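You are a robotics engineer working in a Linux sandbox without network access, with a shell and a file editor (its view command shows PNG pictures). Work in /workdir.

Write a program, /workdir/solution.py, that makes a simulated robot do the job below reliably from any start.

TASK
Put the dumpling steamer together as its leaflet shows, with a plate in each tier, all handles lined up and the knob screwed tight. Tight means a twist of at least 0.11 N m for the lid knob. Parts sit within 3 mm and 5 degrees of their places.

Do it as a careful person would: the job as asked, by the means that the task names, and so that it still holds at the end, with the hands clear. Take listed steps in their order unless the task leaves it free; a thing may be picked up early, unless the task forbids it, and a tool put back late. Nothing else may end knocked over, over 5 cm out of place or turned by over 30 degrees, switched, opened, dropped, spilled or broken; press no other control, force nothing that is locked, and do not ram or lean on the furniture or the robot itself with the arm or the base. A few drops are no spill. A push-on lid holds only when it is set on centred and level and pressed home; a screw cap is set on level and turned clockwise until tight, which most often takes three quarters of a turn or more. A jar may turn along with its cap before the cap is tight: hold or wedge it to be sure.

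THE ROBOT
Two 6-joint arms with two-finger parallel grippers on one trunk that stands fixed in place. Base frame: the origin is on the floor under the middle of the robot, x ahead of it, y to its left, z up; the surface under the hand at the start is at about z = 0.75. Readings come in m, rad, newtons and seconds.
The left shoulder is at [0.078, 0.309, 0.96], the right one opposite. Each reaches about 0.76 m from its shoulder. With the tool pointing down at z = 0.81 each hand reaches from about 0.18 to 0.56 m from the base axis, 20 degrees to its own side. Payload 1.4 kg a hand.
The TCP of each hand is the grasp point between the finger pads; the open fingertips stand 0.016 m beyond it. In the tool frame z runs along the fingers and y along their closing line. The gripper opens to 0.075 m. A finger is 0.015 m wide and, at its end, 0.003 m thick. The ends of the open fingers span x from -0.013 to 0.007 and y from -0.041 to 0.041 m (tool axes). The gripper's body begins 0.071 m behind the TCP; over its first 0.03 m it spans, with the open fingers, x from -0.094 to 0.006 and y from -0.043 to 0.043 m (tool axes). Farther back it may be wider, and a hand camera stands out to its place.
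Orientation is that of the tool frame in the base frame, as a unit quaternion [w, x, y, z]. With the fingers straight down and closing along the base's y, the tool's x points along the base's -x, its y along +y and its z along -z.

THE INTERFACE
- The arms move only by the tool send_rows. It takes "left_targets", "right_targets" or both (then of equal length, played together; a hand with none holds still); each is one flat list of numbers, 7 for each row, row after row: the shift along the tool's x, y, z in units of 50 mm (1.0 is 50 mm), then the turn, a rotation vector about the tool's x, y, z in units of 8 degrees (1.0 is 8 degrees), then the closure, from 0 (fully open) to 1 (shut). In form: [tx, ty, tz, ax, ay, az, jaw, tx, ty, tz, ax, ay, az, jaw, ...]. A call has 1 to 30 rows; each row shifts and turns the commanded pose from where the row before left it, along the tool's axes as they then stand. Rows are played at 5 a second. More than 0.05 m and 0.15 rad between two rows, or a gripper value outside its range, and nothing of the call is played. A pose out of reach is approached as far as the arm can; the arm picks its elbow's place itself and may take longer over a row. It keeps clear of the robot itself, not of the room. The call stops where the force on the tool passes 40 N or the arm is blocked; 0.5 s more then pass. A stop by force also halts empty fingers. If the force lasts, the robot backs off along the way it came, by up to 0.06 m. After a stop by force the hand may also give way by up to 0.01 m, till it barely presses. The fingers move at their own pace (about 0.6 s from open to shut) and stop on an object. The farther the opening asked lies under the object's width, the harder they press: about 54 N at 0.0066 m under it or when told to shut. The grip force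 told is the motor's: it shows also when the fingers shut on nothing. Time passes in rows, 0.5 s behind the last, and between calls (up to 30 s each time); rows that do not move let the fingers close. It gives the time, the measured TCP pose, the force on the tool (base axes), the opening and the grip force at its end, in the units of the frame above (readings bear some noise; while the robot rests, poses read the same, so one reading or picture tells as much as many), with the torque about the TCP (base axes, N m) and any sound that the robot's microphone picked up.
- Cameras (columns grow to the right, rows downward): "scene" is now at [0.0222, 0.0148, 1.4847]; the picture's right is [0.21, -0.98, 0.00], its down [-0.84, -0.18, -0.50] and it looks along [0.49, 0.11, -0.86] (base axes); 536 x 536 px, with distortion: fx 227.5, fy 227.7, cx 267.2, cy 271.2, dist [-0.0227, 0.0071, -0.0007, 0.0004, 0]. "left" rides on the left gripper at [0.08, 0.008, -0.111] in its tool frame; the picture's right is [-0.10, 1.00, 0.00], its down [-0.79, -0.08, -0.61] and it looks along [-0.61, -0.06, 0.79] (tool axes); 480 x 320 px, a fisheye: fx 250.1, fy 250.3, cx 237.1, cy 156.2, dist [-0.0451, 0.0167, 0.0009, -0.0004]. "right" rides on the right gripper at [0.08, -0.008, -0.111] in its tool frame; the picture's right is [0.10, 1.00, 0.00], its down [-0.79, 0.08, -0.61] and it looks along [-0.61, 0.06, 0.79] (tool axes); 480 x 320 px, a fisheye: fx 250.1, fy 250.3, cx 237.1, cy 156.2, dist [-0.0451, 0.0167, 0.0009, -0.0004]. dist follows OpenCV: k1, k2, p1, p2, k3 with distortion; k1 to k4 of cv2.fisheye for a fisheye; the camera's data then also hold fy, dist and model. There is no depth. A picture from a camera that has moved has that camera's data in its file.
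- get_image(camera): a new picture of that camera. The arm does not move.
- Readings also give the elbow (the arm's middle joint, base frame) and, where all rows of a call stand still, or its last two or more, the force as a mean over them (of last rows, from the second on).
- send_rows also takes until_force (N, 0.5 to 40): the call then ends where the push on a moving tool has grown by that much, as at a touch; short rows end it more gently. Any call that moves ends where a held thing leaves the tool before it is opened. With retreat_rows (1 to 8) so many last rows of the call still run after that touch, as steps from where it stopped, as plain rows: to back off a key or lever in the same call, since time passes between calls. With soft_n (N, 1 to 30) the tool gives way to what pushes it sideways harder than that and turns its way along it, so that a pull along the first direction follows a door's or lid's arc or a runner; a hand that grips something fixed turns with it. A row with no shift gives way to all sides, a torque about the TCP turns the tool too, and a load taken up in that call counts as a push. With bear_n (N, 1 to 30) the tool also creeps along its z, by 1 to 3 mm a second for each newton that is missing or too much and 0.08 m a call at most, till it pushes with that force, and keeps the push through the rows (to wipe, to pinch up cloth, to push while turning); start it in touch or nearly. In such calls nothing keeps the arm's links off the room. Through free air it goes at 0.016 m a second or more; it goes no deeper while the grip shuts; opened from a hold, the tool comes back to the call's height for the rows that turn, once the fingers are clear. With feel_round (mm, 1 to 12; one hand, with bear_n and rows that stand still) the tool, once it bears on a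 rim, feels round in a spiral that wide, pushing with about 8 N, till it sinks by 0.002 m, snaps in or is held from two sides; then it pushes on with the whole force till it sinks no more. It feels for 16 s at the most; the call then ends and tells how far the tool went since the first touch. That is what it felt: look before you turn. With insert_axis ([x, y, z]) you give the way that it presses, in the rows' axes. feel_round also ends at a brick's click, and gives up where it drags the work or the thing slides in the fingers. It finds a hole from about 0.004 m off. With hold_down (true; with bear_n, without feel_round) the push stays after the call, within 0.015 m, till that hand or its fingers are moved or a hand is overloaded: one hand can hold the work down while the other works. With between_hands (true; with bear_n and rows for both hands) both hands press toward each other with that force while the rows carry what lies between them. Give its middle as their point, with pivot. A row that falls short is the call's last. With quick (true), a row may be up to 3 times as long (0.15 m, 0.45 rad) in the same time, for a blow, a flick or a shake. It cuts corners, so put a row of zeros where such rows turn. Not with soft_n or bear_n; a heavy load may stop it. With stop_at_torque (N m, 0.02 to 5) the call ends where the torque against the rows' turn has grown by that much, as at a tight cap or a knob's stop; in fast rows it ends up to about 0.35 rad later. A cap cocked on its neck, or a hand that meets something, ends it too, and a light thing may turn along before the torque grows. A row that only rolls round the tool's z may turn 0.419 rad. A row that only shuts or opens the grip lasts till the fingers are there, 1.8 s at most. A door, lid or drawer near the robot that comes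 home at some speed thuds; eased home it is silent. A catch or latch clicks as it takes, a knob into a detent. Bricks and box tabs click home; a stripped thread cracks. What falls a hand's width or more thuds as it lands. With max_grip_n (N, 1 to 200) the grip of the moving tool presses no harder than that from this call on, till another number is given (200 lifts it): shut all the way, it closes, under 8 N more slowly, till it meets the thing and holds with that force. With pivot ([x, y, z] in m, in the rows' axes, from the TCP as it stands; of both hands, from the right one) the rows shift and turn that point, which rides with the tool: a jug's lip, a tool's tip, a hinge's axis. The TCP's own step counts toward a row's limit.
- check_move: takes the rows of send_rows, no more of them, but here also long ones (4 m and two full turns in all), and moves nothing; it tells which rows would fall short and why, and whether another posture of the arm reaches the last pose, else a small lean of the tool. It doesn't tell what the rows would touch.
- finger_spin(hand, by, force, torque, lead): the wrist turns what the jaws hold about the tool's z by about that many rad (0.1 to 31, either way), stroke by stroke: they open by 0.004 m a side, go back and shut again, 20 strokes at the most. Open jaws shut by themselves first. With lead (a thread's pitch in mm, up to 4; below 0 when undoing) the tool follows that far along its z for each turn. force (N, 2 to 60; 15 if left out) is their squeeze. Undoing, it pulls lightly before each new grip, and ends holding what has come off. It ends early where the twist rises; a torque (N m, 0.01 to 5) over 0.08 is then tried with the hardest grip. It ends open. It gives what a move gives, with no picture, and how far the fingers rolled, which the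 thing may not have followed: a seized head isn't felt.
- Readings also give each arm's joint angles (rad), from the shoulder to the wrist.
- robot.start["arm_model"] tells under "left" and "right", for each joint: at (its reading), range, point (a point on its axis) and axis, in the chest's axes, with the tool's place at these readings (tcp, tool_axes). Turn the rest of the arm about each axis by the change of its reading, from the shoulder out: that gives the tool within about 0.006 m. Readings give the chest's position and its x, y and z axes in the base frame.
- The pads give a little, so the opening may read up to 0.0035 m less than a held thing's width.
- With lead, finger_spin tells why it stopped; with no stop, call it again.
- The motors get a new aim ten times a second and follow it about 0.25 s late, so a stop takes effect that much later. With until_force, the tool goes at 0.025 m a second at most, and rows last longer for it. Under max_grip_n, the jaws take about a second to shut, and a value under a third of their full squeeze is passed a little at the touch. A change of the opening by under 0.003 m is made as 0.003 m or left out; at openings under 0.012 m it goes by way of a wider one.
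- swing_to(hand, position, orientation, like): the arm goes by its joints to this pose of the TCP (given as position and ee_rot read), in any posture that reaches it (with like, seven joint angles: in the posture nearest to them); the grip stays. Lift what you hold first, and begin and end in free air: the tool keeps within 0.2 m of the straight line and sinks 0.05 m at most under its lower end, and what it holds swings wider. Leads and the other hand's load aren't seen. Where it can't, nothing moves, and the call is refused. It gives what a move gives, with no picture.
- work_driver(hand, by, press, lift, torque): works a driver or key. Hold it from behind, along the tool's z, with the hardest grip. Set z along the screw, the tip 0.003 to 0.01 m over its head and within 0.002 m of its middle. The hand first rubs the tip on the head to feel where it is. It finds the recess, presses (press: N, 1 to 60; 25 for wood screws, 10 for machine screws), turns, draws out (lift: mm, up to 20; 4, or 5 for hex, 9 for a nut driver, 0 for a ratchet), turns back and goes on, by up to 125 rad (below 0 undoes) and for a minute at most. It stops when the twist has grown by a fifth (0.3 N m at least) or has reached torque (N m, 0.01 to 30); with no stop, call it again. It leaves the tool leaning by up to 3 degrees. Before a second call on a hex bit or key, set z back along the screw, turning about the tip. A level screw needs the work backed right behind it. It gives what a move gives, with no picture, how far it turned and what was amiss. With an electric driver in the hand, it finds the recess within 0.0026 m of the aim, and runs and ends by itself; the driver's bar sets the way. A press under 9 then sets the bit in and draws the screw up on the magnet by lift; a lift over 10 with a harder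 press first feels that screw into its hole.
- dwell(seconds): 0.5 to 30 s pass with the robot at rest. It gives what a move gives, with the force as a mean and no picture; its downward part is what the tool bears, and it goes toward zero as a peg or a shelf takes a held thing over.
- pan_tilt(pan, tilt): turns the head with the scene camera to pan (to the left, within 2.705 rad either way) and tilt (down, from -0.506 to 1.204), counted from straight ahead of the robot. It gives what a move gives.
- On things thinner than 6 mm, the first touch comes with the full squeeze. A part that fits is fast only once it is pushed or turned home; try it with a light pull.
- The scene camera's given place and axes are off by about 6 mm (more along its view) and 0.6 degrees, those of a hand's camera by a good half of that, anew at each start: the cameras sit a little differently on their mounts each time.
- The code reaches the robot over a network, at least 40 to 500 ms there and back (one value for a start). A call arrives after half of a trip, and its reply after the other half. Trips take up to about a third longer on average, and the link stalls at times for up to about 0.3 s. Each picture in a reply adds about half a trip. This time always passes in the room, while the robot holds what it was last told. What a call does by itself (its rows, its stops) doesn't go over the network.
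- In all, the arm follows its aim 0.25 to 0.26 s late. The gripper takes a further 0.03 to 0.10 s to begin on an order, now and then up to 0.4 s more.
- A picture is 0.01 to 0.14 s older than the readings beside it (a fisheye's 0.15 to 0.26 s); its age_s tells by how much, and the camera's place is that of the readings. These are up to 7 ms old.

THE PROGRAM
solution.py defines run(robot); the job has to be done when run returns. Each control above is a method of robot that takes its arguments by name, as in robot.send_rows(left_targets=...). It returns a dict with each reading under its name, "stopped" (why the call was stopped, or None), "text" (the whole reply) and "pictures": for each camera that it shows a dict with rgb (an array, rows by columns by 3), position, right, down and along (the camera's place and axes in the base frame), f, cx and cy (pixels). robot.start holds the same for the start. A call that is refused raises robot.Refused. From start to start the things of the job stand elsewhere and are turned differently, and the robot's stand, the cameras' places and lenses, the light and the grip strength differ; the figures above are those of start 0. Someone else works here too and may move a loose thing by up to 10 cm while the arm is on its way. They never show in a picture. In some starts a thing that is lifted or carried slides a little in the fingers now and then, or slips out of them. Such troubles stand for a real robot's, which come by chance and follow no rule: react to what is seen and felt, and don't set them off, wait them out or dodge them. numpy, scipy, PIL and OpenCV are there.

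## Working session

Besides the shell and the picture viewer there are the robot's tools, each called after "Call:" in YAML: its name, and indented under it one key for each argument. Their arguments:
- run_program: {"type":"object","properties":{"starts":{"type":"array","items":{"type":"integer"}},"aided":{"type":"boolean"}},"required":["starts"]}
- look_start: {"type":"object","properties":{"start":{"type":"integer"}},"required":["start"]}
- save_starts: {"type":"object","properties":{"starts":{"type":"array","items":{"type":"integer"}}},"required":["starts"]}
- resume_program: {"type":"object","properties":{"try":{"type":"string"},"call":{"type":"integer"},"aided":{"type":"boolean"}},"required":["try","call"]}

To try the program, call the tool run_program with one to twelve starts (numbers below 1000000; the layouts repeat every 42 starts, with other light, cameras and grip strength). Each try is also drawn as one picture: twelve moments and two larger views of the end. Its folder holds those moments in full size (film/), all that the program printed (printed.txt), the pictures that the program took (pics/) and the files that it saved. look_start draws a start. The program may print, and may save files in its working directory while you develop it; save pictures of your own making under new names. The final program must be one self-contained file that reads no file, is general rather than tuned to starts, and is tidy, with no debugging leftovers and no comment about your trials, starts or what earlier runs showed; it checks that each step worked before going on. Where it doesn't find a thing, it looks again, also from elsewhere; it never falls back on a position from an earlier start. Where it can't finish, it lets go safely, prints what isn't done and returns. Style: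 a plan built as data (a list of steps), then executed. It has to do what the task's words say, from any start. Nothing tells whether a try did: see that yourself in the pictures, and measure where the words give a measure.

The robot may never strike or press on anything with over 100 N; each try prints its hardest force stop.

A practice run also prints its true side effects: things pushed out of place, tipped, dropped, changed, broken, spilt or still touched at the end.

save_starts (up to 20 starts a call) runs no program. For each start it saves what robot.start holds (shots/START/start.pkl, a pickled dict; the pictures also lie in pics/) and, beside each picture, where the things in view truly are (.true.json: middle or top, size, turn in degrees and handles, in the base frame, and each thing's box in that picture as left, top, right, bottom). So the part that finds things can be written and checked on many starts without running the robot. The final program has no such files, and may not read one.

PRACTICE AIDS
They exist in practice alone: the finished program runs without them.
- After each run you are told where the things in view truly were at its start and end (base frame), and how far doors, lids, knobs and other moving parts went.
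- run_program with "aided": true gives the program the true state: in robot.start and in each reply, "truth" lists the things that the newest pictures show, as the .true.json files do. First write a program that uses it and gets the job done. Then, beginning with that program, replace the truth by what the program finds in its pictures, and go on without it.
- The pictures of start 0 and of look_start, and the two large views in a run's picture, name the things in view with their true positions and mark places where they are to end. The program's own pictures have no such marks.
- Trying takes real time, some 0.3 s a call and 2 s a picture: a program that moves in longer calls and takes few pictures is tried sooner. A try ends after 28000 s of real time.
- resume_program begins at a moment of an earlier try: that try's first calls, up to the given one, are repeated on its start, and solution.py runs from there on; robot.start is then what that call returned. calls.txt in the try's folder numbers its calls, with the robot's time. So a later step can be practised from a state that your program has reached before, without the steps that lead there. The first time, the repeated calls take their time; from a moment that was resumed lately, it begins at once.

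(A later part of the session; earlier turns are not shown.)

```bash
cd /workdir; cat solution.py; ls dev runs; cat dev/lib1.py; cat shots/0/pics/000_scene.true.json | head -c 2500; ls start0/pics
```

```text
import numpy as np, pickle, time, json, os
from scipy.spatial.transform import Rotation as Rot
np.set_printoptions(precision=4, suppress=True, linewidth=200)
def quat_R(q): return Rot.from_quat([q[1],q[2],q[3],q[0]]).as_matrix()
def R_quat(R):
    q=Rot.from_matrix(R).as_quat(); return [float(q[3]),float(q[0]),float(q[1]),float(q[2])]
DOWN=np.diag([-1.,1.,-1.])
def Rz(a): return Rot.from_rotvec([0,0,np.radians(a)]).as_matrix()
def Ry(a): return Rot.from_rotvec([0,np.radians(a),0]).as_matrix()
def Rx(a): return Rot.from_rotvec([np.radians(a),0,0]).as_matrix()
class Bot:
    def __init__(s,robot):
        s.r=robot; s.last=robot.start; s.log=[]
        s.cmd={h:s.pose(h) for h in('left','right')}
        s.jaw={'left':0.,'right':0.}
    def pose(s,h): return np.array(s.last[h+'_position'],float), quat_R(s.last[h+'_ee_rot'])
    def take(s,rep,tag=''):
        s.last={**s.last,**rep}; s.log.append((tag,rep)); return rep
    def rows(s,h,p,R,step=.04,astep=.14,jaw=None):
        p0,R0=s.cmd[h]; p=np.array(p,float)
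        rv=Rot.from_matrix(R0.T@R).as_rotvec()
        n=max(1,int(np.ceil(max(np.linalg.norm(p-p0)/step,np.linalg.norm(rv)/astep))))
        if jaw is not None: s.jaw[h]=jaw
        out=[];Rc=R0
        for i in range(n):
            out.append(list(Rc.T@(p-p0)/n/.05)+list(rv/n/np.radians(8))+[s.jaw[h]])
            Rc=Rc@Rot.from_rotvec(rv/n).as_matrix()
        s.cmd[h]=(p,R)
        return out
    def move(s,h,p,R=None,step=.04,astep=.14,jaw=None,still=0,tag='',**kw):
        if R is None: R=s.cmd[h][1]
        rows=s.rows(h,p,R,step,astep,jaw)+[[0]*6+[s.jaw[h]]]*still
        for i in range(0,len(rows),30):
            t=time.time()
            rep=s.take(s.r.send_rows(**{h+'_targets':[float(x) for r in rows[i:i+30] for x in r]},**kw),tag)
        pm,Rm=s.pose(h)
        print(tag,h,'t',rep['time_s'],'cmd',np.array(p),'err mm',(pm-p)*1e3,'rot',np.degrees(Rot.from_matrix(Rm@R.T).as_rotvec()).round(1),'F',rep[h+'_contact_force'],'w',rep[h+'_gripper_width'],'stop',rep['stopped'],list(rep.get('pictures',{})),flush=True)
        return rep
    def img(s,c,tag=''): return s.take(s.r.get_image(camera=c),tag)
    def save(s): pickle.dump(s.log,open('log.pkl','wb'))
def things(rep,name): return [t for t in rep.get('truth',[]) if name in t['name']]
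LO=np.array([-2.58,-1.535,.035,-1.535,.035,-2.059]); HI=np.array([3.02,2.059,3.054,1.535,3.106,2.059])
def ik(h,p,R):
    """p (...,3), R (...,3,3) -> q (...,6), margin"""
    s=1. if h=='left' else -1.
    p=np.asarray(p,float)
    W=p-R@np.array([.044,0,.1663])-np.array([.06,.3*s,.96])
    psi=np.arctan2(W[...,1],W[...,0]); c,sn=np.cos(psi),np.sin(psi)
    M=R@DOWN
    r0=c[...,None]*M[...,0,:]+sn[...,None]*M[...,1,:]; r1=-sn[...,None]*M[...,0,:]+c[...,None]*M[...,1,:]; r2=M[...,2,:]
    beta=-np.arcsin(np.clip(r1[...,2],-1,1)); phi=np.arctan2(r0[...,2],r2[...,2]); gam=np.arctan2(r1[...,0],r1[...,1])
    a=np.hypot(W[...,0],W[...,1])-.02+.074*np.sin(phi); b=W[...,2]+.074*np.cos(phi)
    L1=.264;L2=np.hypot(.245,.06);d=np.hypot(a,b)
    ce=(d*d-L1*L1-L2*L2)/(2*L1*L2); e=np.arccos(np.clip(ce,-1,1))
    q2=np.arctan2(a,b)-np.arctan2(L2*np.sin(e),L1+L2*np.cos(e))
    q3=e+np.arctan2(.06,.245)
    q4=phi-q2-q3+np.pi
    q=np.stack([-s*psi,q2,q3,q4,np.pi/2+s*beta,s*gam],-1)
    m=np.minimum(q-LO,HI-q).min(-1)
    m=np.where(ce>1,np.minimum(m,(1-ce)*3),np.minimum(m,e-.15))
    return q,m
class Bot2(Bot):
    def go(s,h,p,R=None,tol=None,**kw):
        if R is None: R=s.cmd[h][1]
        q,m=ik(h,np.array(p,float),R)
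        if m<0: print('UNREACHABLE',h,p,q,m)
        for k in range(4):
            s.cmd[h]=s.pose(h)
            rep=s.move(h,p,R,**kw)
            if tol is None or rep['stopped'] or np.linalg.norm(s.pose(h)[0]-p)<tol: break
        return rep
    def grip(s,h,jaw,**kw):
        s.jaw[h]=jaw
        rep=s.take(s.r.send_rows(**{h+'_targets':[0]*6+[jaw]},**kw),'grip')
        print('grip',h,rep[h+'_gripper_width'],rep[h+'_grip_force'],rep['stopped'],extra(rep))
        return rep
    def near(s,name,p):
        T=things(s.last,name)
        return min(T,key=lambda t:np.linalg.norm(np.array(t['centre'])[:2]-p[:2])) if T else None
def extra(r): return [l for l in r['text'].split('\n') if not l.startswith(('left_','right_','chest','head','time','left joints','right joints'))]
def tool(yaw,tilt): return Rz(yaw)@Ry(-tilt)@DOWN
def run(robot):
    b=Bot2(robot); b.log.append(('start',robot.start))
    import io,contextlib
    try:
      with contextlib.redirect_stdout(io.StringIO()):
        b.go('left',[.17,.55,1.02],tool(60,10)); b.go('right',[.24,-.33,1.0],tool(0,0))
        b.take(robot.pan_tilt(pan=.33,tilt=.95)); b.img('scene')
    finally:
        b.save()
dev:
crop.py
e1.py
e2.py
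e3.py
e4.py
e4b.py
e5.py
e6.py
e7.py
e8.py
kin.py
kin0.py
lib0.py
lib1.py
mkset.py
mont.py
tune.py
vis0.py
vt.py

runs:
003_start0
004_start0
005_start0
006_start0
007_start0
008_start0
009_start0
010_start0
011_start0
012_start1
012_start13
012_start15
012_start20
012_start21
012_start23
012_start27
012_start28
012_start34
012_start36
012_start37
012_start6
class Bot2(Bot):
    def go(s,h,p,R=None,tol=None,**kw):
        if R is None: R=s.cmd[h][1]
        q,m=ik(h,np.array(p,float),R)
        if m<0: print('UNREACHABLE',h,p,q,m)
        for k in range(4):
            s.cmd[h]=s.pose(h)
            rep=s.move(h,p,R,**kw)
            if tol is None or rep['stopped'] or np.linalg.norm(s.pose(h)[0]-p)<tol: break
        return rep
    def grip(s,h,jaw,**kw):
        s.jaw[h]=jaw
        rep=s.take(s.r.send_rows(**{h+'_targets':[0]*6+[jaw]},**kw),'grip')
        print('grip',h,rep[h+'_gripper_width'],rep[h+'_grip_force'],rep['stopped'],extra(rep))
        return rep
    def near(s,name,p):
        T=things(s.last,name)
        return min(T,key=lambda t:np.linalg.norm(np.array(t['centre'])[:2]-p[:2])) if T else None
def extra(r): return [l for l in r['text'].split('\n') if not l.startswith(('left_','right_','chest','head','time','left joints','right joints'))]
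def tool(yaw,tilt): return Rz(yaw)@Ry(-tilt)@DOWN
{"time_s": 0.0, "things": [{"name": "steamer pot", "centre": [0.407, 0.154, 0.785], "size": [0.188, 0.144, 0.07], "yaw": -91.0, "tilt": 0, "foot_top_z": [0.75, 0.82], "box": [225, 250, 280, 294]}, {"name": "steamer tier", "centre": [0.346, 0.393, 0.784], "size": [0.188, 0.144, 0.052], "yaw": -59.0, "tilt": 0, "foot_top_z": [0.758, 0.81], "box": [154, 254, 210, 295]}, {"name": "perforated plate", "centre": [0.316, -0.077, 0.77], "size": [0.134, 0.134, 0.025], "yaw": 172.0, "tilt": 0, "foot_top_z": [0.758, 0.783], "box": [293, 293, 334, 330]}, {"name": "steamer tier", "centre": [0.516, 0.403, 0.784], "size": [0.188, 0.144, 0.052], "yaw": -59.0, "tilt": 0, "foot_top_z": [0.758, 0.81], "box": [171, 219, 221, 255]}, {"name": "perforated plate", "centre": [0.575, -0.093, 0.768], "size": [0.134, 0.134, 0.025], "yaw": 76.0, "tilt": 5, "foot_top_z": [0.749, 0.788], "box": [307, 237, 341, 265]}, {"name": "steamer tier", "centre": [0.334, 0.582, 0.784], "size": [0.188, 0.144, 0.052], "yaw": -59.0, "tilt": 0, "foot_top_z": [0.758, 0.81], "box": [104, 248, 159, 288]}, {"name": "perforated plate", "centre": [0.296, -0.248, 0.77], "size": [0.134, 0.134, 0.025], "yaw": -2.0, "tilt": 0, "foot_top_z": [0.758, 0.783], "box": [343, 307, 386, 348]}, {"name": "steamer lid", "centre": [0.504, 0.593, 0.78], "size": [0.188, 0.144, 0.044], "yaw": -59.0, "tilt": 0, "foot_top_z": [0.758, 0.802], "box": [128, 221, 177, 250]}, {"name": "lid knob", "centre": [0.486, -0.266, 0.77], "size": [0.032, 0.032, 0.024], "yaw": 155.0, "tilt": 0, "foot_top_z": [0.758, 0.782]}, {"name": "plate board", "centre": [0.389, -0.143, 0.754], "size": [0.32, 0.32, 0.008], "yaw": -94.0, "tilt": 0, "foot_top_z": [0.75, 0.758], "box": [279, 250, 381, 354]}, {"name": "tier board",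 "centre": [0.425, 0.493, 0.754], "size": [0.37, 0.33, 0.008], "yaw": -87.0, "tilt": 0, "foot_top_z": [0.75, 0.758], "box": [107, 223, 225, 302]}]}000_left.json
000_left.png
000_right.json
000_right.png
000_scene.json
000_scene.png
```

View /workdir/start0/pics/000_scene.png

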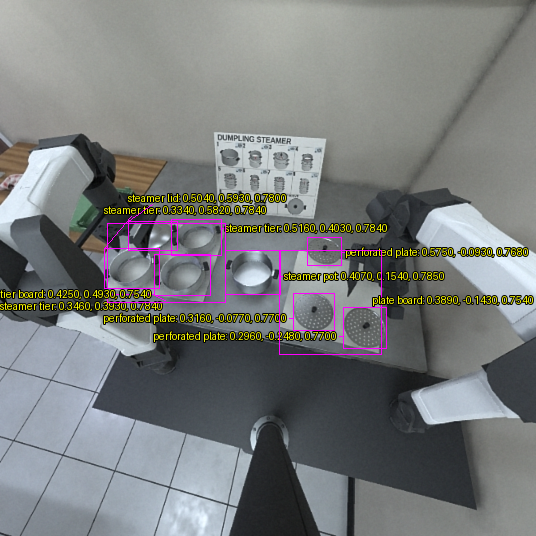

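```bash
cd /workdir; cat dev/e5.py; echo ------; cat dev/e6.py; echo ------; cat dev/e7.py; echo -----; cat dev/e8.py
```

```text
def run(robot):
    b=Bot2(robot); b.jaw['left']=1
    import io,contextlib
    def q(f,*a,**k):
        with contextlib.redirect_stdout(io.StringIO()): return f(*a,**k)
    def st(tag):
        p=b.near('pot',[.4,.15]); t=b.near('tier',[.4,.15]); d=(np.array(t['centre'])-p['centre'])*1e3
        if tag: print(tag,'d',d[:2].round(),'z',t['centre'][2],'tilt',t['tilt'],'pot',p['centre'][:2],p['yaw'],p['tilt'],'F',b.last['left_contact_force'],'zr',b.last['left_position'][2])
        return d/1e3
    def mv(d,**k):
        b.cmd['left']=b.pose('left'); q(b.move,'left',b.pose('left')[0]+d,**k)
    def servo(off):
        q(b.go,'left',np.r_[b.pose('left')[0][:2],.87])
        for k in range(6):
            e=np.array(off)*1e-3-st('')[:2]
            if np.abs(e).max()<.0005: break
            mv(np.r_[e,.87-b.pose('left')[0][2]])
    try:
        q(b.img,'right')
        for off in [(0,0),(2,0),(3,0),(4,0),(-3,0),(0,3),(0,-3),(0,5)]:
            servo(off); st(f'{off} above')
            mv([0,0,-.018],step=.003); st('   down')
            if off==(0,0):
                for d in ([.008,0,0],[-.016,0,0],[.008,0,0],[0,.008,0],[0,-.016,0],[0,.008,0]):
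                    mv(d,step=.003); st('   push')
            if b.near('tier',[.4,.15])['centre'][2]>.839:
                b.cmd['left']=b.pose('left'); p,R=b.pose('left'); rows=[]
                for i in range(1,25):
                    a=i*2*np.pi/8; r=.006*min(1,i/8,(24-i)/8)
                    rows+=b.rows('left',p+[r*np.cos(a),r*np.sin(a),max(.853-p[2],-.001*i)],R)
                b.take(robot.send_rows(left_targets=[float(x) for r in rows for x in r])); st('   wiggle')
    finally:
        b.save()
------
def run(robot):
    b=Bot2(robot); b.jaw['left']=1
    import io,contextlib
    def q(f,*a,**k):
        with contextlib.redirect_stdout(io.StringIO()): return f(*a,**k)
    def st(tag):
        p=b.near('steamer lid',[.4,.15]); t=b.near('knob',[.4,.15]); d=(np.array(t['centre'])-p['centre'])*1e3
        if tag: print(tag,'d',d.round(),'tilt',t['tilt'],'lid',p['centre'],p['yaw'],p['tilt'],'Fz',b.last['left_contact_force'][2],'zr',b.last['left_position'][2],b.last['stopped'])
        return d/1e3
    def mv(d,**k):
        b.cmd['left']=b.pose('left'); q(b.move,'left',b.pose('left')[0]+d,**k)
    def servo(off):
        mv([0,0,.038-st('')[2]])
        for k in range(8):
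            e=np.r_[np.array(off)*1e-3,.038]-st('')
            if np.abs(e[:2]).max()<.0005: break
            mv(e)
    try:
        q(b.img,'right')
        for off in [(0,4),(0,-3),(3,0),(0,2),(-2,0),(0,-2),(2,0),(0,1),(-1,0)]:
            servo(off); st(f'{off} above')
            mv([0,0,-.010],step=.002); d=st('   down')
            if d[2]>.031:
                b.cmd['left']=b.pose('left'); p,R=b.pose('left'); rows=[]
                b.take(robot.send_rows(left_targets=[0,0,0,0,0,0,1]*3,bear_n=3,feel_round=5)); d=st('   feel'); print(extra(b.last)[:2])
            if d[2]<.031: q(b.img,'left');q(b.img,'right')
    finally:
        b.save()
------
def run(robot):
    b=Bot2(robot); b.jaw['left']=1
    import io,contextlib
    def q(f,*a,**k):
        with contextlib.redirect_stdout(io.StringIO()): return f(*a,**k)
    def kn(tag=''): 
        t=b.near('knob',[0,0]); l=b.near('steamer lid',[0,0]); ti=b.near('tier',[.4,.15]); L=b.last
        print(tag,'rel',(t['yaw']-l['yaw'])%360,'lid',l['centre'],l['yaw'],l['tilt'],'tier',ti['yaw'],'Tz',L['left_ft_torque'][2],'w',L['left_gripper_width'],L['left_grip_force'],L['stopped'],[e[:60] for e in extra(L)][:2]); return t,l
    def turn(deg,c,n,**kw):
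        p,R=b.pose('left'); b.cmd['left']=(p,R); rows=[]
        for i in range(1,n+1):
            Q=Rz(deg*i/n); rows+=b.rows('left',c+Q@(p-c),Q@R)
        b.take(robot.send_rows(left_targets=[float(x) for r in rows for x in r],**kw))
    try:
        q(b.img,'right'); t,l=kn()
        p,R=b.pose('left'); c=p+[-.0055,-.0015,0]; print(p,t['centre'],Rot.from_matrix(R@DOWN).as_euler('zyx',degrees=True))
        q(b.grip,'left',.4)
        u=Rz(l['yaw'])@[1,0,0]; C=np.array(l['centre'])*[1,1,0]
        if u[1]>0: u=-u
        Rr=tool(np.degrees(np.arctan2(-u[1],-u[0])),40)
        q(b.go,'right',C+u*.12+[0,0,.905],Rr,jaw=.25,tol=.002); q(b.img,'right')
        q(b.go,'right',C+u*.097+[0,0,.878],Rr,tol=.002); q(b.img,'right'); kn('fork')
        q(b.grip,'right',.47); q(b.img,'right'); kn('fork')
        for F,T in ((3,.12),(3,.12),(5,.12),(8,.12),(8,.12),(12,.12),(20,.12),(20,.2),(20,.3),(30,.4),(60,.6),(60,1.)):
            q(b.grip,'left',1,max_grip_n=F); kn(f'F{F} T{T} grip')
            turn(-40,c,12,stop_at_torque=T); kn('   turn %.0f'%np.degrees(Rot.from_matrix(b.pose('left')[1]@R.T).as_rotvec()[2]))
            q(b.grip,'left',.4)
            q(b.go,'left',p,R,tol=.002)
        q(b.img,'right'); kn()
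    finally:
        b.save()
-----
def run(robot):
    b=Bot2(robot); b.log.append(('start',robot.start))
    import io,contextlib
    try:
      with contextlib.redirect_stdout(io.StringIO()):
        b.go('left',[.17,.55,1.02],tool(60,10)); b.go('right',[.24,-.33,1.0],tool(0,0))
        b.take(robot.pan_tilt(pan=.33,tilt=.95)); b.img('scene')
    finally:
        b.save()
```

```bash
cd /workdir; for r in 009 010 011; do echo == $r; cut -c1-200 runs/${r}_start0/printed.txt | tail -40; done; ls runs/011_start0 runs/011_start0/film; tail -5 runs/011_start0/calls.txt
```

```text
== 009
(0, 0) above d [0. 0.] z 0.853 tilt 1 pot [0.407, 0.154] -91.0 0 F [-8.4, 2.9, -1.0] zr 0.8699
   down d [ 1. -1.] z 0.837 tilt 1 pot [0.407, 0.154] -91.0 0 F [-0.5, 0.5, 0.8] zr 0.8539
   push d [ 1. -1.] z 0.836 tilt 0 pot [0.407, 0.154] -92.0 0 F [-4.3, 1.4, -0.1] zr 0.8524
   push d [-2. -1.] z 0.838 tilt 1 pot [0.407, 0.154] -92.0 0 F [3.1, -0.3, 0.4] zr 0.8538
   push d [-2. -1.] z 0.837 tilt 1 pot [0.407, 0.154] -92.0 0 F [-2.9, 0.8, 0.2] zr 0.8531
   push d [-1.  1.] z 0.837 tilt 1 pot [0.407, 0.154] -92.0 0 F [-2.1, -0.9, -0.5] zr 0.8527
   push d [-1. -2.] z 0.837 tilt 1 pot [0.407, 0.153] -92.0 0 F [-2.1, 2.1, -0.2] zr 0.8531
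   push d [-1. -2.] z 0.837 tilt 1 pot [0.407, 0.153] -92.0 0 F [0.7, -0.6, -1.0] zr 0.8531
(2, 0) above d [2. 0.] z 0.852 tilt 1 pot [0.406, 0.153] -92.0 0 F [-1.1, -0.5, -2.1] zr 0.8693
   down d [2. 0.] z 0.84 tilt 1 pot [0.406, 0.153] -92.0 0 F [0.3, -1.2, -0.1] zr 0.8568
   wiggle d [1. 0.] z 0.836 tilt 0 pot [0.407, 0.152] -92.0 0 F [0.0, 0.7, 0.2] zr 0.8523
(3, 0) above d [ 2. -1.] z 0.853 tilt 1 pot [0.407, 0.152] -92.0 0 F [-1.5, -0.3, -1.5] zr 0.87
   down d [ 6. -2.] z 0.846 tilt 0 pot [0.407, 0.152] -92.0 0 F [0.0, 1.7, 2.1] zr 0.8623
   wiggle d [ 9. -4.] z 0.845 tilt 2 pot [0.408, 0.151] -92.0 0 F [-2.3, 0.2, 4.6] zr 0.8607
(4, 0) above d [5. 1.] z 0.853 tilt 1 pot [0.408, 0.151] -92.0 0 F [-0.4, 1.4, -0.1] zr 0.8698
   down d [6. 0.] z 0.846 tilt 0 pot [0.408, 0.151] -92.0 0 F [5.4, 0.3, 6.8] zr 0.8618
   wiggle d [8. 0.] z 0.845 tilt 1 pot [0.408, 0.151] -92.0 0 F [0.8, 2.0, 7.7] zr 0.8613
(-3, 0) above d [-3.  0.] z 0.856 tilt 2 pot [0.407, 0.151] -92.0 0 F [-10.1, 1.6, -3.1] zr 0.8722
   down d [-1.  0.] z 0.842 tilt 2 pot [0.407, 0.151] -92.0 0 F [-0.1, -0.3, 0.9] zr 0.8586
   wiggle d [ 0. -1.] z 0.837 tilt 1 pot [0.407, 0.15] -92.0 0 F [-0.3, 0.5, -0.4] zr 0.8536
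(0, 3) above d [0. 3.] z 0.852 tilt 2 pot [0.406, 0.15] -92.0 0 F [2.7, 0.3, -0.8] zr 0.8696
   down d [1. 1.] z 0.839 tilt 2 pot [0.406, 0.15] -92.0 0 F [0.2, 0.3, -0.2] zr 0.8555
(0, -3) above d [ 0. -3.] z 0.853 tilt 3 pot [0.406, 0.151] -92.0 0 F [4.5, -0.8, -2.6] zr 0.8707
   down d [ 1. -2.] z 0.846 tilt 2 pot [0.406, 0.15] -92.0 0 F [-1.8, -0.4, 0.8] zr 0.8625
   wiggle d [ 2. -1.] z 0.837 tilt 1 pot [0.407, 0.148] -92.0 0 F [-3.5, 0.8, 1.2] zr 0.853
(0, 5) above d [0. 6.] z 0.852 tilt 3 pot [0.407, 0.148] -92.0 0 F [1.5, -0.3, -2.2] zr 0.8694
   down d [1. 5.] z 0.847 tilt 2 pot [0.407, 0.148] -92.0 0 F [3.2, 0.0, 4.4] zr 0.8637
   wiggle d [2. 3.] z 0.846 tilt 1 pot [0.408, 0.148] -92.0 0 F [-3.8, 1.2, 7.4] zr 0.8624
== 010
(0, 4) above d [ 0.  4. 37.] tilt 0 lid [0.407, 0.154, 0.874] -92.0 0 Fz 1.5 zr 0.9214 None
   down d [ 1.  4. 34.] tilt 1 lid [0.407, 0.154, 0.874] -92.0 0 Fz 2.9 zr 0.9177 None
   feel d [ 1.  5. 34.] tilt 2 lid [0.407, 0.154, 0.874] -92.0 0 Fz 10.0 zr 0.9169 None
['the left tool went since the first touch: [0.0007, 0.0012, -0.0003]']
(0, -3) above d [ 0. -3. 39.] tilt 1 lid [0.407, 0.153, 0.874] -92.0 0 Fz -2.5 zr 0.9221 None
   down d [ 0. -1. 33.] tilt 0 lid [0.407, 0.153, 0.874] -92.0 0 Fz -1.4 zr 0.916 None
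   feel d [ 0.  0. 26.] tilt 0 lid [0.407, 0.154, 0.874] -93.0 0 Fz 7.8 zr 0.9083 None
['the left tool went since the first touch: [-0.0001, 0.0022, -0.0011]']
(3, 0) above d [ 0.  0. 26.] tilt 1 lid [0.427, 0.156, 0.929] -92.0 1 Fz 0.9 zr 0.9641 None
   down d [-1.  0. 27.] tilt 1 lid [0.429, 0.156, 0.919] -93.0 1 Fz 2.2 zr 0.9546 None
(0, 2) above d [-1.  0. 26.] tilt 2 lid [0.424, 0.162, 0.945] -93.0 2 Fz 1.6 zr 0.9799 None
   down d [-1.  0. 26.] tilt 3 lid [0.426, 0.162, 0.934] -93.0 2 Fz 2.6 zr 0.9695 None
(-2, 0) above d [-2.  0. 27.] tilt 3 lid [0.425, 0.163, 0.947] -92.0 3 Fz 3.7 zr 0.9828 None
   down d [-2.  1. 27.] tilt 3 lid [0.424, 0.163, 0.939] -92.0 3 Fz -6.4 zr 0.9741 None
(0, -2) above d [-2.  1. 26.] tilt 4 lid [0.422, 0.162, 0.96] -92.0 4 Fz 2.4 zr 0.9948 None
   down d [-2.  1. 26.] tilt 4 lid [0.422, 0.162, 0.95] -92.0 4 Fz -4.7 zr 0.9841 None
(2, 0) above d [-3.  0. 26.] tilt 6 lid [0.422, 0.162, 0.972] -93.0 6 Fz 3.2 zr 1.0063 None
   down d [-2.  1. 26.] tilt 6 lid [0.422, 0.162, 0.961] -93.0 6 Fz 3.3 zr 0.9958 None
(0, 1) above d [-4.  1. 26.] tilt 7 lid [0.423, 0.164, 0.979] -93.0 7 Fz 4.6 zr 1.014 None
   down d [-3.  1. 26.] tilt 7 lid [0.421, 0.163, 0.971] -93.0 7 Fz 2.1 zr 1.0058 None
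(-1, 0) above d [-4.  1. 26.] tilt 9 lid [0.419, 0.164, 0.991] -93.0 9 Fz 4.5 zr 1.0256 None
   down d [-3.  1. 26.] tilt 8 lid [0.419, 0.163, 0.982] -93.0 8 Fz -4.4 zr 1.0162 None
== 011
 rel 311.0 lid [0.411, 0.153, 0.874] -110.0 0 tier -102.0 Tz -0.06 w 0.0309 16.5 None ['taken']
[0.4157 0.1566 0.9112] [0.411, 0.153, 0.896] [-19.5843   0.      -0.    ]
fork rel 311.0 lid [0.411, 0.153, 0.874] -110.0 0 tier -102.0 Tz -0.02 w 0.045 0.1 None ['taken']
fork rel 311.0 lid [0.411, 0.153, 0.874] -110.0 0 tier -102.0 Tz 0.01 w 0.045 0.1 None ['taken']
F3 T0.12 grip rel 311.0 lid [0.411, 0.153, 0.874] -110.0 0 tier -102.0 Tz -0.02 w 0.0309 5.7 None []
   turn -24 rel 311.0 lid [0.412, 0.156, 0.874] -112.0 0 tier -103.0 Tz -0.03 w 0.0302 0.5 stopped in row 10 (left hand): the torque grew by the amount asked; the commanded pose is now the measured on
F3 T0.12 grip rel 311.0 lid [0.41, 0.155, 0.874] -112.0 0 tier -103.0 Tz 0.05 w 0.0312 4.7 None []
   turn -26 rel 311.0 lid [0.413, 0.156, 0.874] -114.0 0 tier -103.0 Tz -0.03 w 0.0309 4.4 stopped in row 10 (left hand): the torque grew by the amount asked; the commanded pose is now the measured on
F5 T0.12 grip rel 311.0 lid [0.411, 0.154, 0.874] -114.0 0 tier -103.0 Tz -0.01 w 0.0309 5.4 None []
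   turn -28 rel 311.0 lid [0.415, 0.156, 0.874] -134.0 0 tier -105.0 Tz -0.01 w 0.0309 5.3 stopped in row 11 (left hand): the torque grew by the amount asked; the commanded pose is now the measured on
F8 T0.12 grip rel 311.0 lid [0.413, 0.154, 0.874] -134.0 0 tier -105.0 Tz 0.02 w 0.0309 11.2 None []
   turn -30 rel 311.0 lid [0.415, 0.155, 0.875] -164.0 1 tier -106.0 Tz 0.02 w 0.0309 10.2 stopped in row 11 (left hand): the torque grew by the amount asked; the commanded pose is now the measured on
F8 T0.12 grip rel 311.0 lid [0.414, 0.153, 0.874] -164.0 0 tier -106.0 Tz -0.04 w 0.0309 9.6 None []
   turn -32 rel 311.0 lid [0.416, 0.154, 0.874] 165.0 0 tier -109.0 Tz -0.02 w 0.0307 9.6 stopped in row 12 (left hand): the torque grew by the amount asked; the commanded pose is now the measured one
F12 T0.12 grip rel 311.0 lid [0.416, 0.152, 0.874] 165.0 0 tier -109.0 Tz -0.04 w 0.0307 14.2 None []
   turn -35 rel 310.0 lid [0.417, 0.152, 0.874] 132.0 0 tier -111.0 Tz 0.08 w 0.0307 14.3 stopped in row 12 (left hand): the torque grew by the amount asked; the commanded pose is now the measured one
F20 T0.12 grip rel 310.0 lid [0.417, 0.152, 0.874] 132.0 0 tier -111.0 Tz 0.01 w 0.0307 16.5 None []
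   turn -37 rel 309.0 lid [0.418, 0.152, 0.876] 96.0 1 tier -113.0 Tz 0.02 w 0.0307 16.5 stopped in row 12 (left hand): the torque grew by the amount asked; the commanded pose is now the measured one 
F20 T0.2 grip rel 309.0 lid [0.417, 0.151, 0.874] 96.0 0 tier -113.0 Tz -0.06 w 0.0307 16.0 None []
   turn -38 rel 309.0 lid [0.418, 0.151, 0.876] 58.0 1 tier -115.0 Tz 0.13 w 0.0307 15.7 None []
F20 T0.3 grip rel 310.0 lid [0.418, 0.15, 0.874] 58.0 0 tier -115.0 Tz 0.04 w 0.0307 16.3 None []
   turn -39 rel 309.0 lid [0.418, 0.149, 0.876] 20.0 1 tier -116.0 Tz 0.04 w 0.0307 16.3 None []
F30 T0.4 grip rel 309.0 lid [0.418, 0.149, 0.874] 20.0 0 tier -116.0 Tz -0.02 w 0.0307 27.3 None []
   turn -39 rel 309.0 lid [0.419, 0.148, 0.876] -18.0 1 tier -119.0 Tz 0.14 w 0.0307 27.2 None []
F60 T0.6 grip rel 308.0 lid [0.42, 0.151, 0.874] -17.0 0 tier -119.0 Tz 0.0 w 0.0309 53.7 None []
   turn -39 rel 307.0 lid [0.42, 0.146, 0.876] -55.0 1 tier -122.0 Tz 0.07 w 0.0309 54.1 None []
F60 T1.0 grip rel 307.0 lid [0.421, 0.148, 0.874] -55.0 0 tier -122.0 Tz -0.04 w 0.0309 54.2 None []
   turn -39 rel 307.0 lid [0.42, 0.145, 0.876] -93.0 2 tier -124.0 Tz 0.14 w 0.0309 54.0 None []
 rel 307.0 lid [0.421, 0.145, 0.874] -93.0 0 tier -124.0 Tz 0.06 w 0.045 0.1 None ['taken']
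runs/011_start0:
calls.txt
film
film.png
log.pkl
pics
printed.txt
solution.py

runs/011_start0/film:
00_526s.png
01_554s.png
02_554s.png
03_584s.png
04_584s.png
05_616s.png
06_616s.png
07_653s.png
08_653s.png
09_688s.png
10_688s.png
11_717s.png
523 712.8 s send_rows
524 714.5 s send_rows
525 715.4 s send_rows
526 716.2 s send_rows
527 716.4 s get_image
```

```bash
cd /workdir; for r in 003 004 005 006 007 008 009 010 011; do echo $r $(ls runs/${r}_start0/pics | grep png | wc -l); done; ls runs/008_start0/pics | grep png | tr '\n' ' '; cat dev/mont.py; cat dev/e4b.py | head -120
```

```text
003 19
004 35
005 25
006 3
007 3
008 3
009 2
010 18
011 6
469_right.png 470_right.png 508_right.png import sys,pickle,cv2,numpy as np
# usage: mont.py run cols scale idx...   (indices into the pictures of log.pkl)
run=sys.argv[1]; cols=int(sys.argv[2]); sc=float(sys.argv[3])
L=pickle.load(open(f'runs/{run}/log.pkl','rb'))
P=[(t,c,p) for t,r in L for c,p in r.get('pictures',{}).items()]
if len(sys.argv)==4: print([(i,t,c) for i,(t,c,p) in enumerate(P)]); sys.exit()
ims=[]
for i in map(int,sys.argv[4:]):
    t,c,p=P[i]; im=p['rgb'][...,::-1]
    im=im[::-1,::-1] if c!='scene' else im[100:420,28:508]
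    im=cv2.resize(im,None,fx=sc,fy=sc,interpolation=cv2.INTER_CUBIC)
    cv2.putText(im,f'{i} {t} {c}',(5,20),0,.6,(0,255,255),2); ims.append(im)
while len(ims)%cols: ims.append(ims[0]*0)
cv2.imwrite('/tmp/a.png',np.vstack([np.hstack(ims[i:i+cols]) for i in range(0,len(ims),cols)]))
def run(robot):
    b=Bot2(robot)
    def kn(tag=''): 
        t=b.near('knob',[0,0]); l=b.near('steamer lid',[0,0]); p=b.near('pot',[0,0]); print('  ',tag,'knob',t and (t['centre'],t['yaw'],t['tilt']),'lid',l and (l['centre'],l['yaw'],l['tilt']),'pot',p and p['yaw'],'T',b.last['left_ft_torque'],'F',b.last['left_contact_force'],b.last['left_position'],b.last['left_gripper_width'],b.last['left_grip_force'],extra(b.last)); return t
    def turn(deg,c,n,**kw):
        p,R=b.pose('left'); b.cmd['left']=(p,R); rows=[]
        for i in range(1,n+1):
            Q=Rz(deg*i/n); rows+=b.rows('left',c+Q@(p-c),Q@R)
        b.take(robot.send_rows(left_targets=[float(x) for r in rows for x in r],**kw))
    try:
        b.jaw['left']=1
        b.img('right'); kn()
        p,R=b.pose('left'); c=p+[-.0055,-.0015,0]
        for s in range(7):
            turn(-45,c,7); kn('turn')
            b.grip('left',.4)
            turn(45,c,7); b.go('left',p,R,tag='fix')
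            b.grip('left',1,max_grip_n=20)
        b.img('right')
    finally:
        b.save()
```

```bash
cd /workdir; python dev/mont.py 005_start0 3 1; python dev/mont.py 004_start0 3 1;  python dev/mont.py 005_start0 4 1 3 5 7 9 11 13 15 17 19 21 23 24
```

```text
[(0, 'pre', 'right'), (1, 'down', 'right'), (2, 'gripped', 'right'), (3, 'lifted', 'right'), (4, 'show', 'right'), (5, 'show', 'right'), (6, 'under', 'left'), (7, 'rel', 'right'), (8, 'pre', 'left'), (9, 'down', 'left'), (10, 'gripped', 'left'), (11, 'lifted', 'left'), (12, 'over', 'left'), (13, 'over', 'left'), (14, 'over', 'left'), (15, 'over', 'left'), (16, 'side', 'right'), (17, 'sunk', 'left'), (18, 'side', 'right'), (19, 'side', 'right'), (20, 'side', 'right'), (21, 'side', 'right'), (22, 'side', 'right'), (23, 'side', 'right')]
[(0, 'pre', 'left'), (1, 'down', 'left'), (2, 'gripped', 'left'), (3, 'lifted', 'left'), (4, 'show', 'left'), (5, 'side', 'right'), (6, 'side', 'right'), (7, 'side', 'right'), (8, 'over', 'left'), (9, 'over', 'left'), (10, 'over', 'left'), (11, 'over', 'left'), (12, 'side', 'right'), (13, 'sunk', 'left'), (14, 'side', 'right'), (15, 'rel', 'left'), (16, 'side', 'right'), (17, 'up', 'left'), (18, 'pre', 'left'), (19, 'pre', 'left'), (20, 'down', 'left'), (21, 'gripped', 'left'), (22, 'lifted', 'left'), (23, 'show', 'left'), (24, 'side', 'right'), (25, 'side', 'right'), (26, 'over', 'left'), (27, 'over', 'left'), (28, 'over', 'left'), (29, 'over', 'left'), (30, 'rel', 'left'), (31, 'up', 'left')]Traceback (most recent call last):
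  File "/workdir/dev/mont.py", line 9, in <module>
    t,c,p=P[i]; im=p['rgb'][...,::-1]
          ~^^^
IndexError: list index out of range
```

View /tmp/a.png

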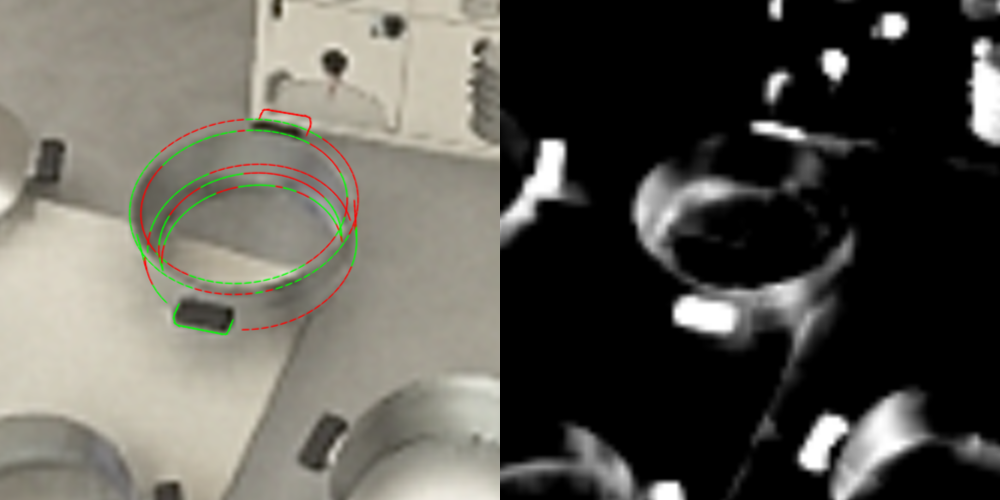

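```bash
cd /workdir; python dev/mont.py 004_start0 4 1 0 2 4 8 11 13 15 17 19 21 23 26 29 30 31 24; cp /tmp/a.png /tmp/b.png;  python dev/mont.py 005_start0 4 1 0 1 2 3 4 6 8 9 10 11 12 15 16 17 18 23
```

```text
(no output)
```

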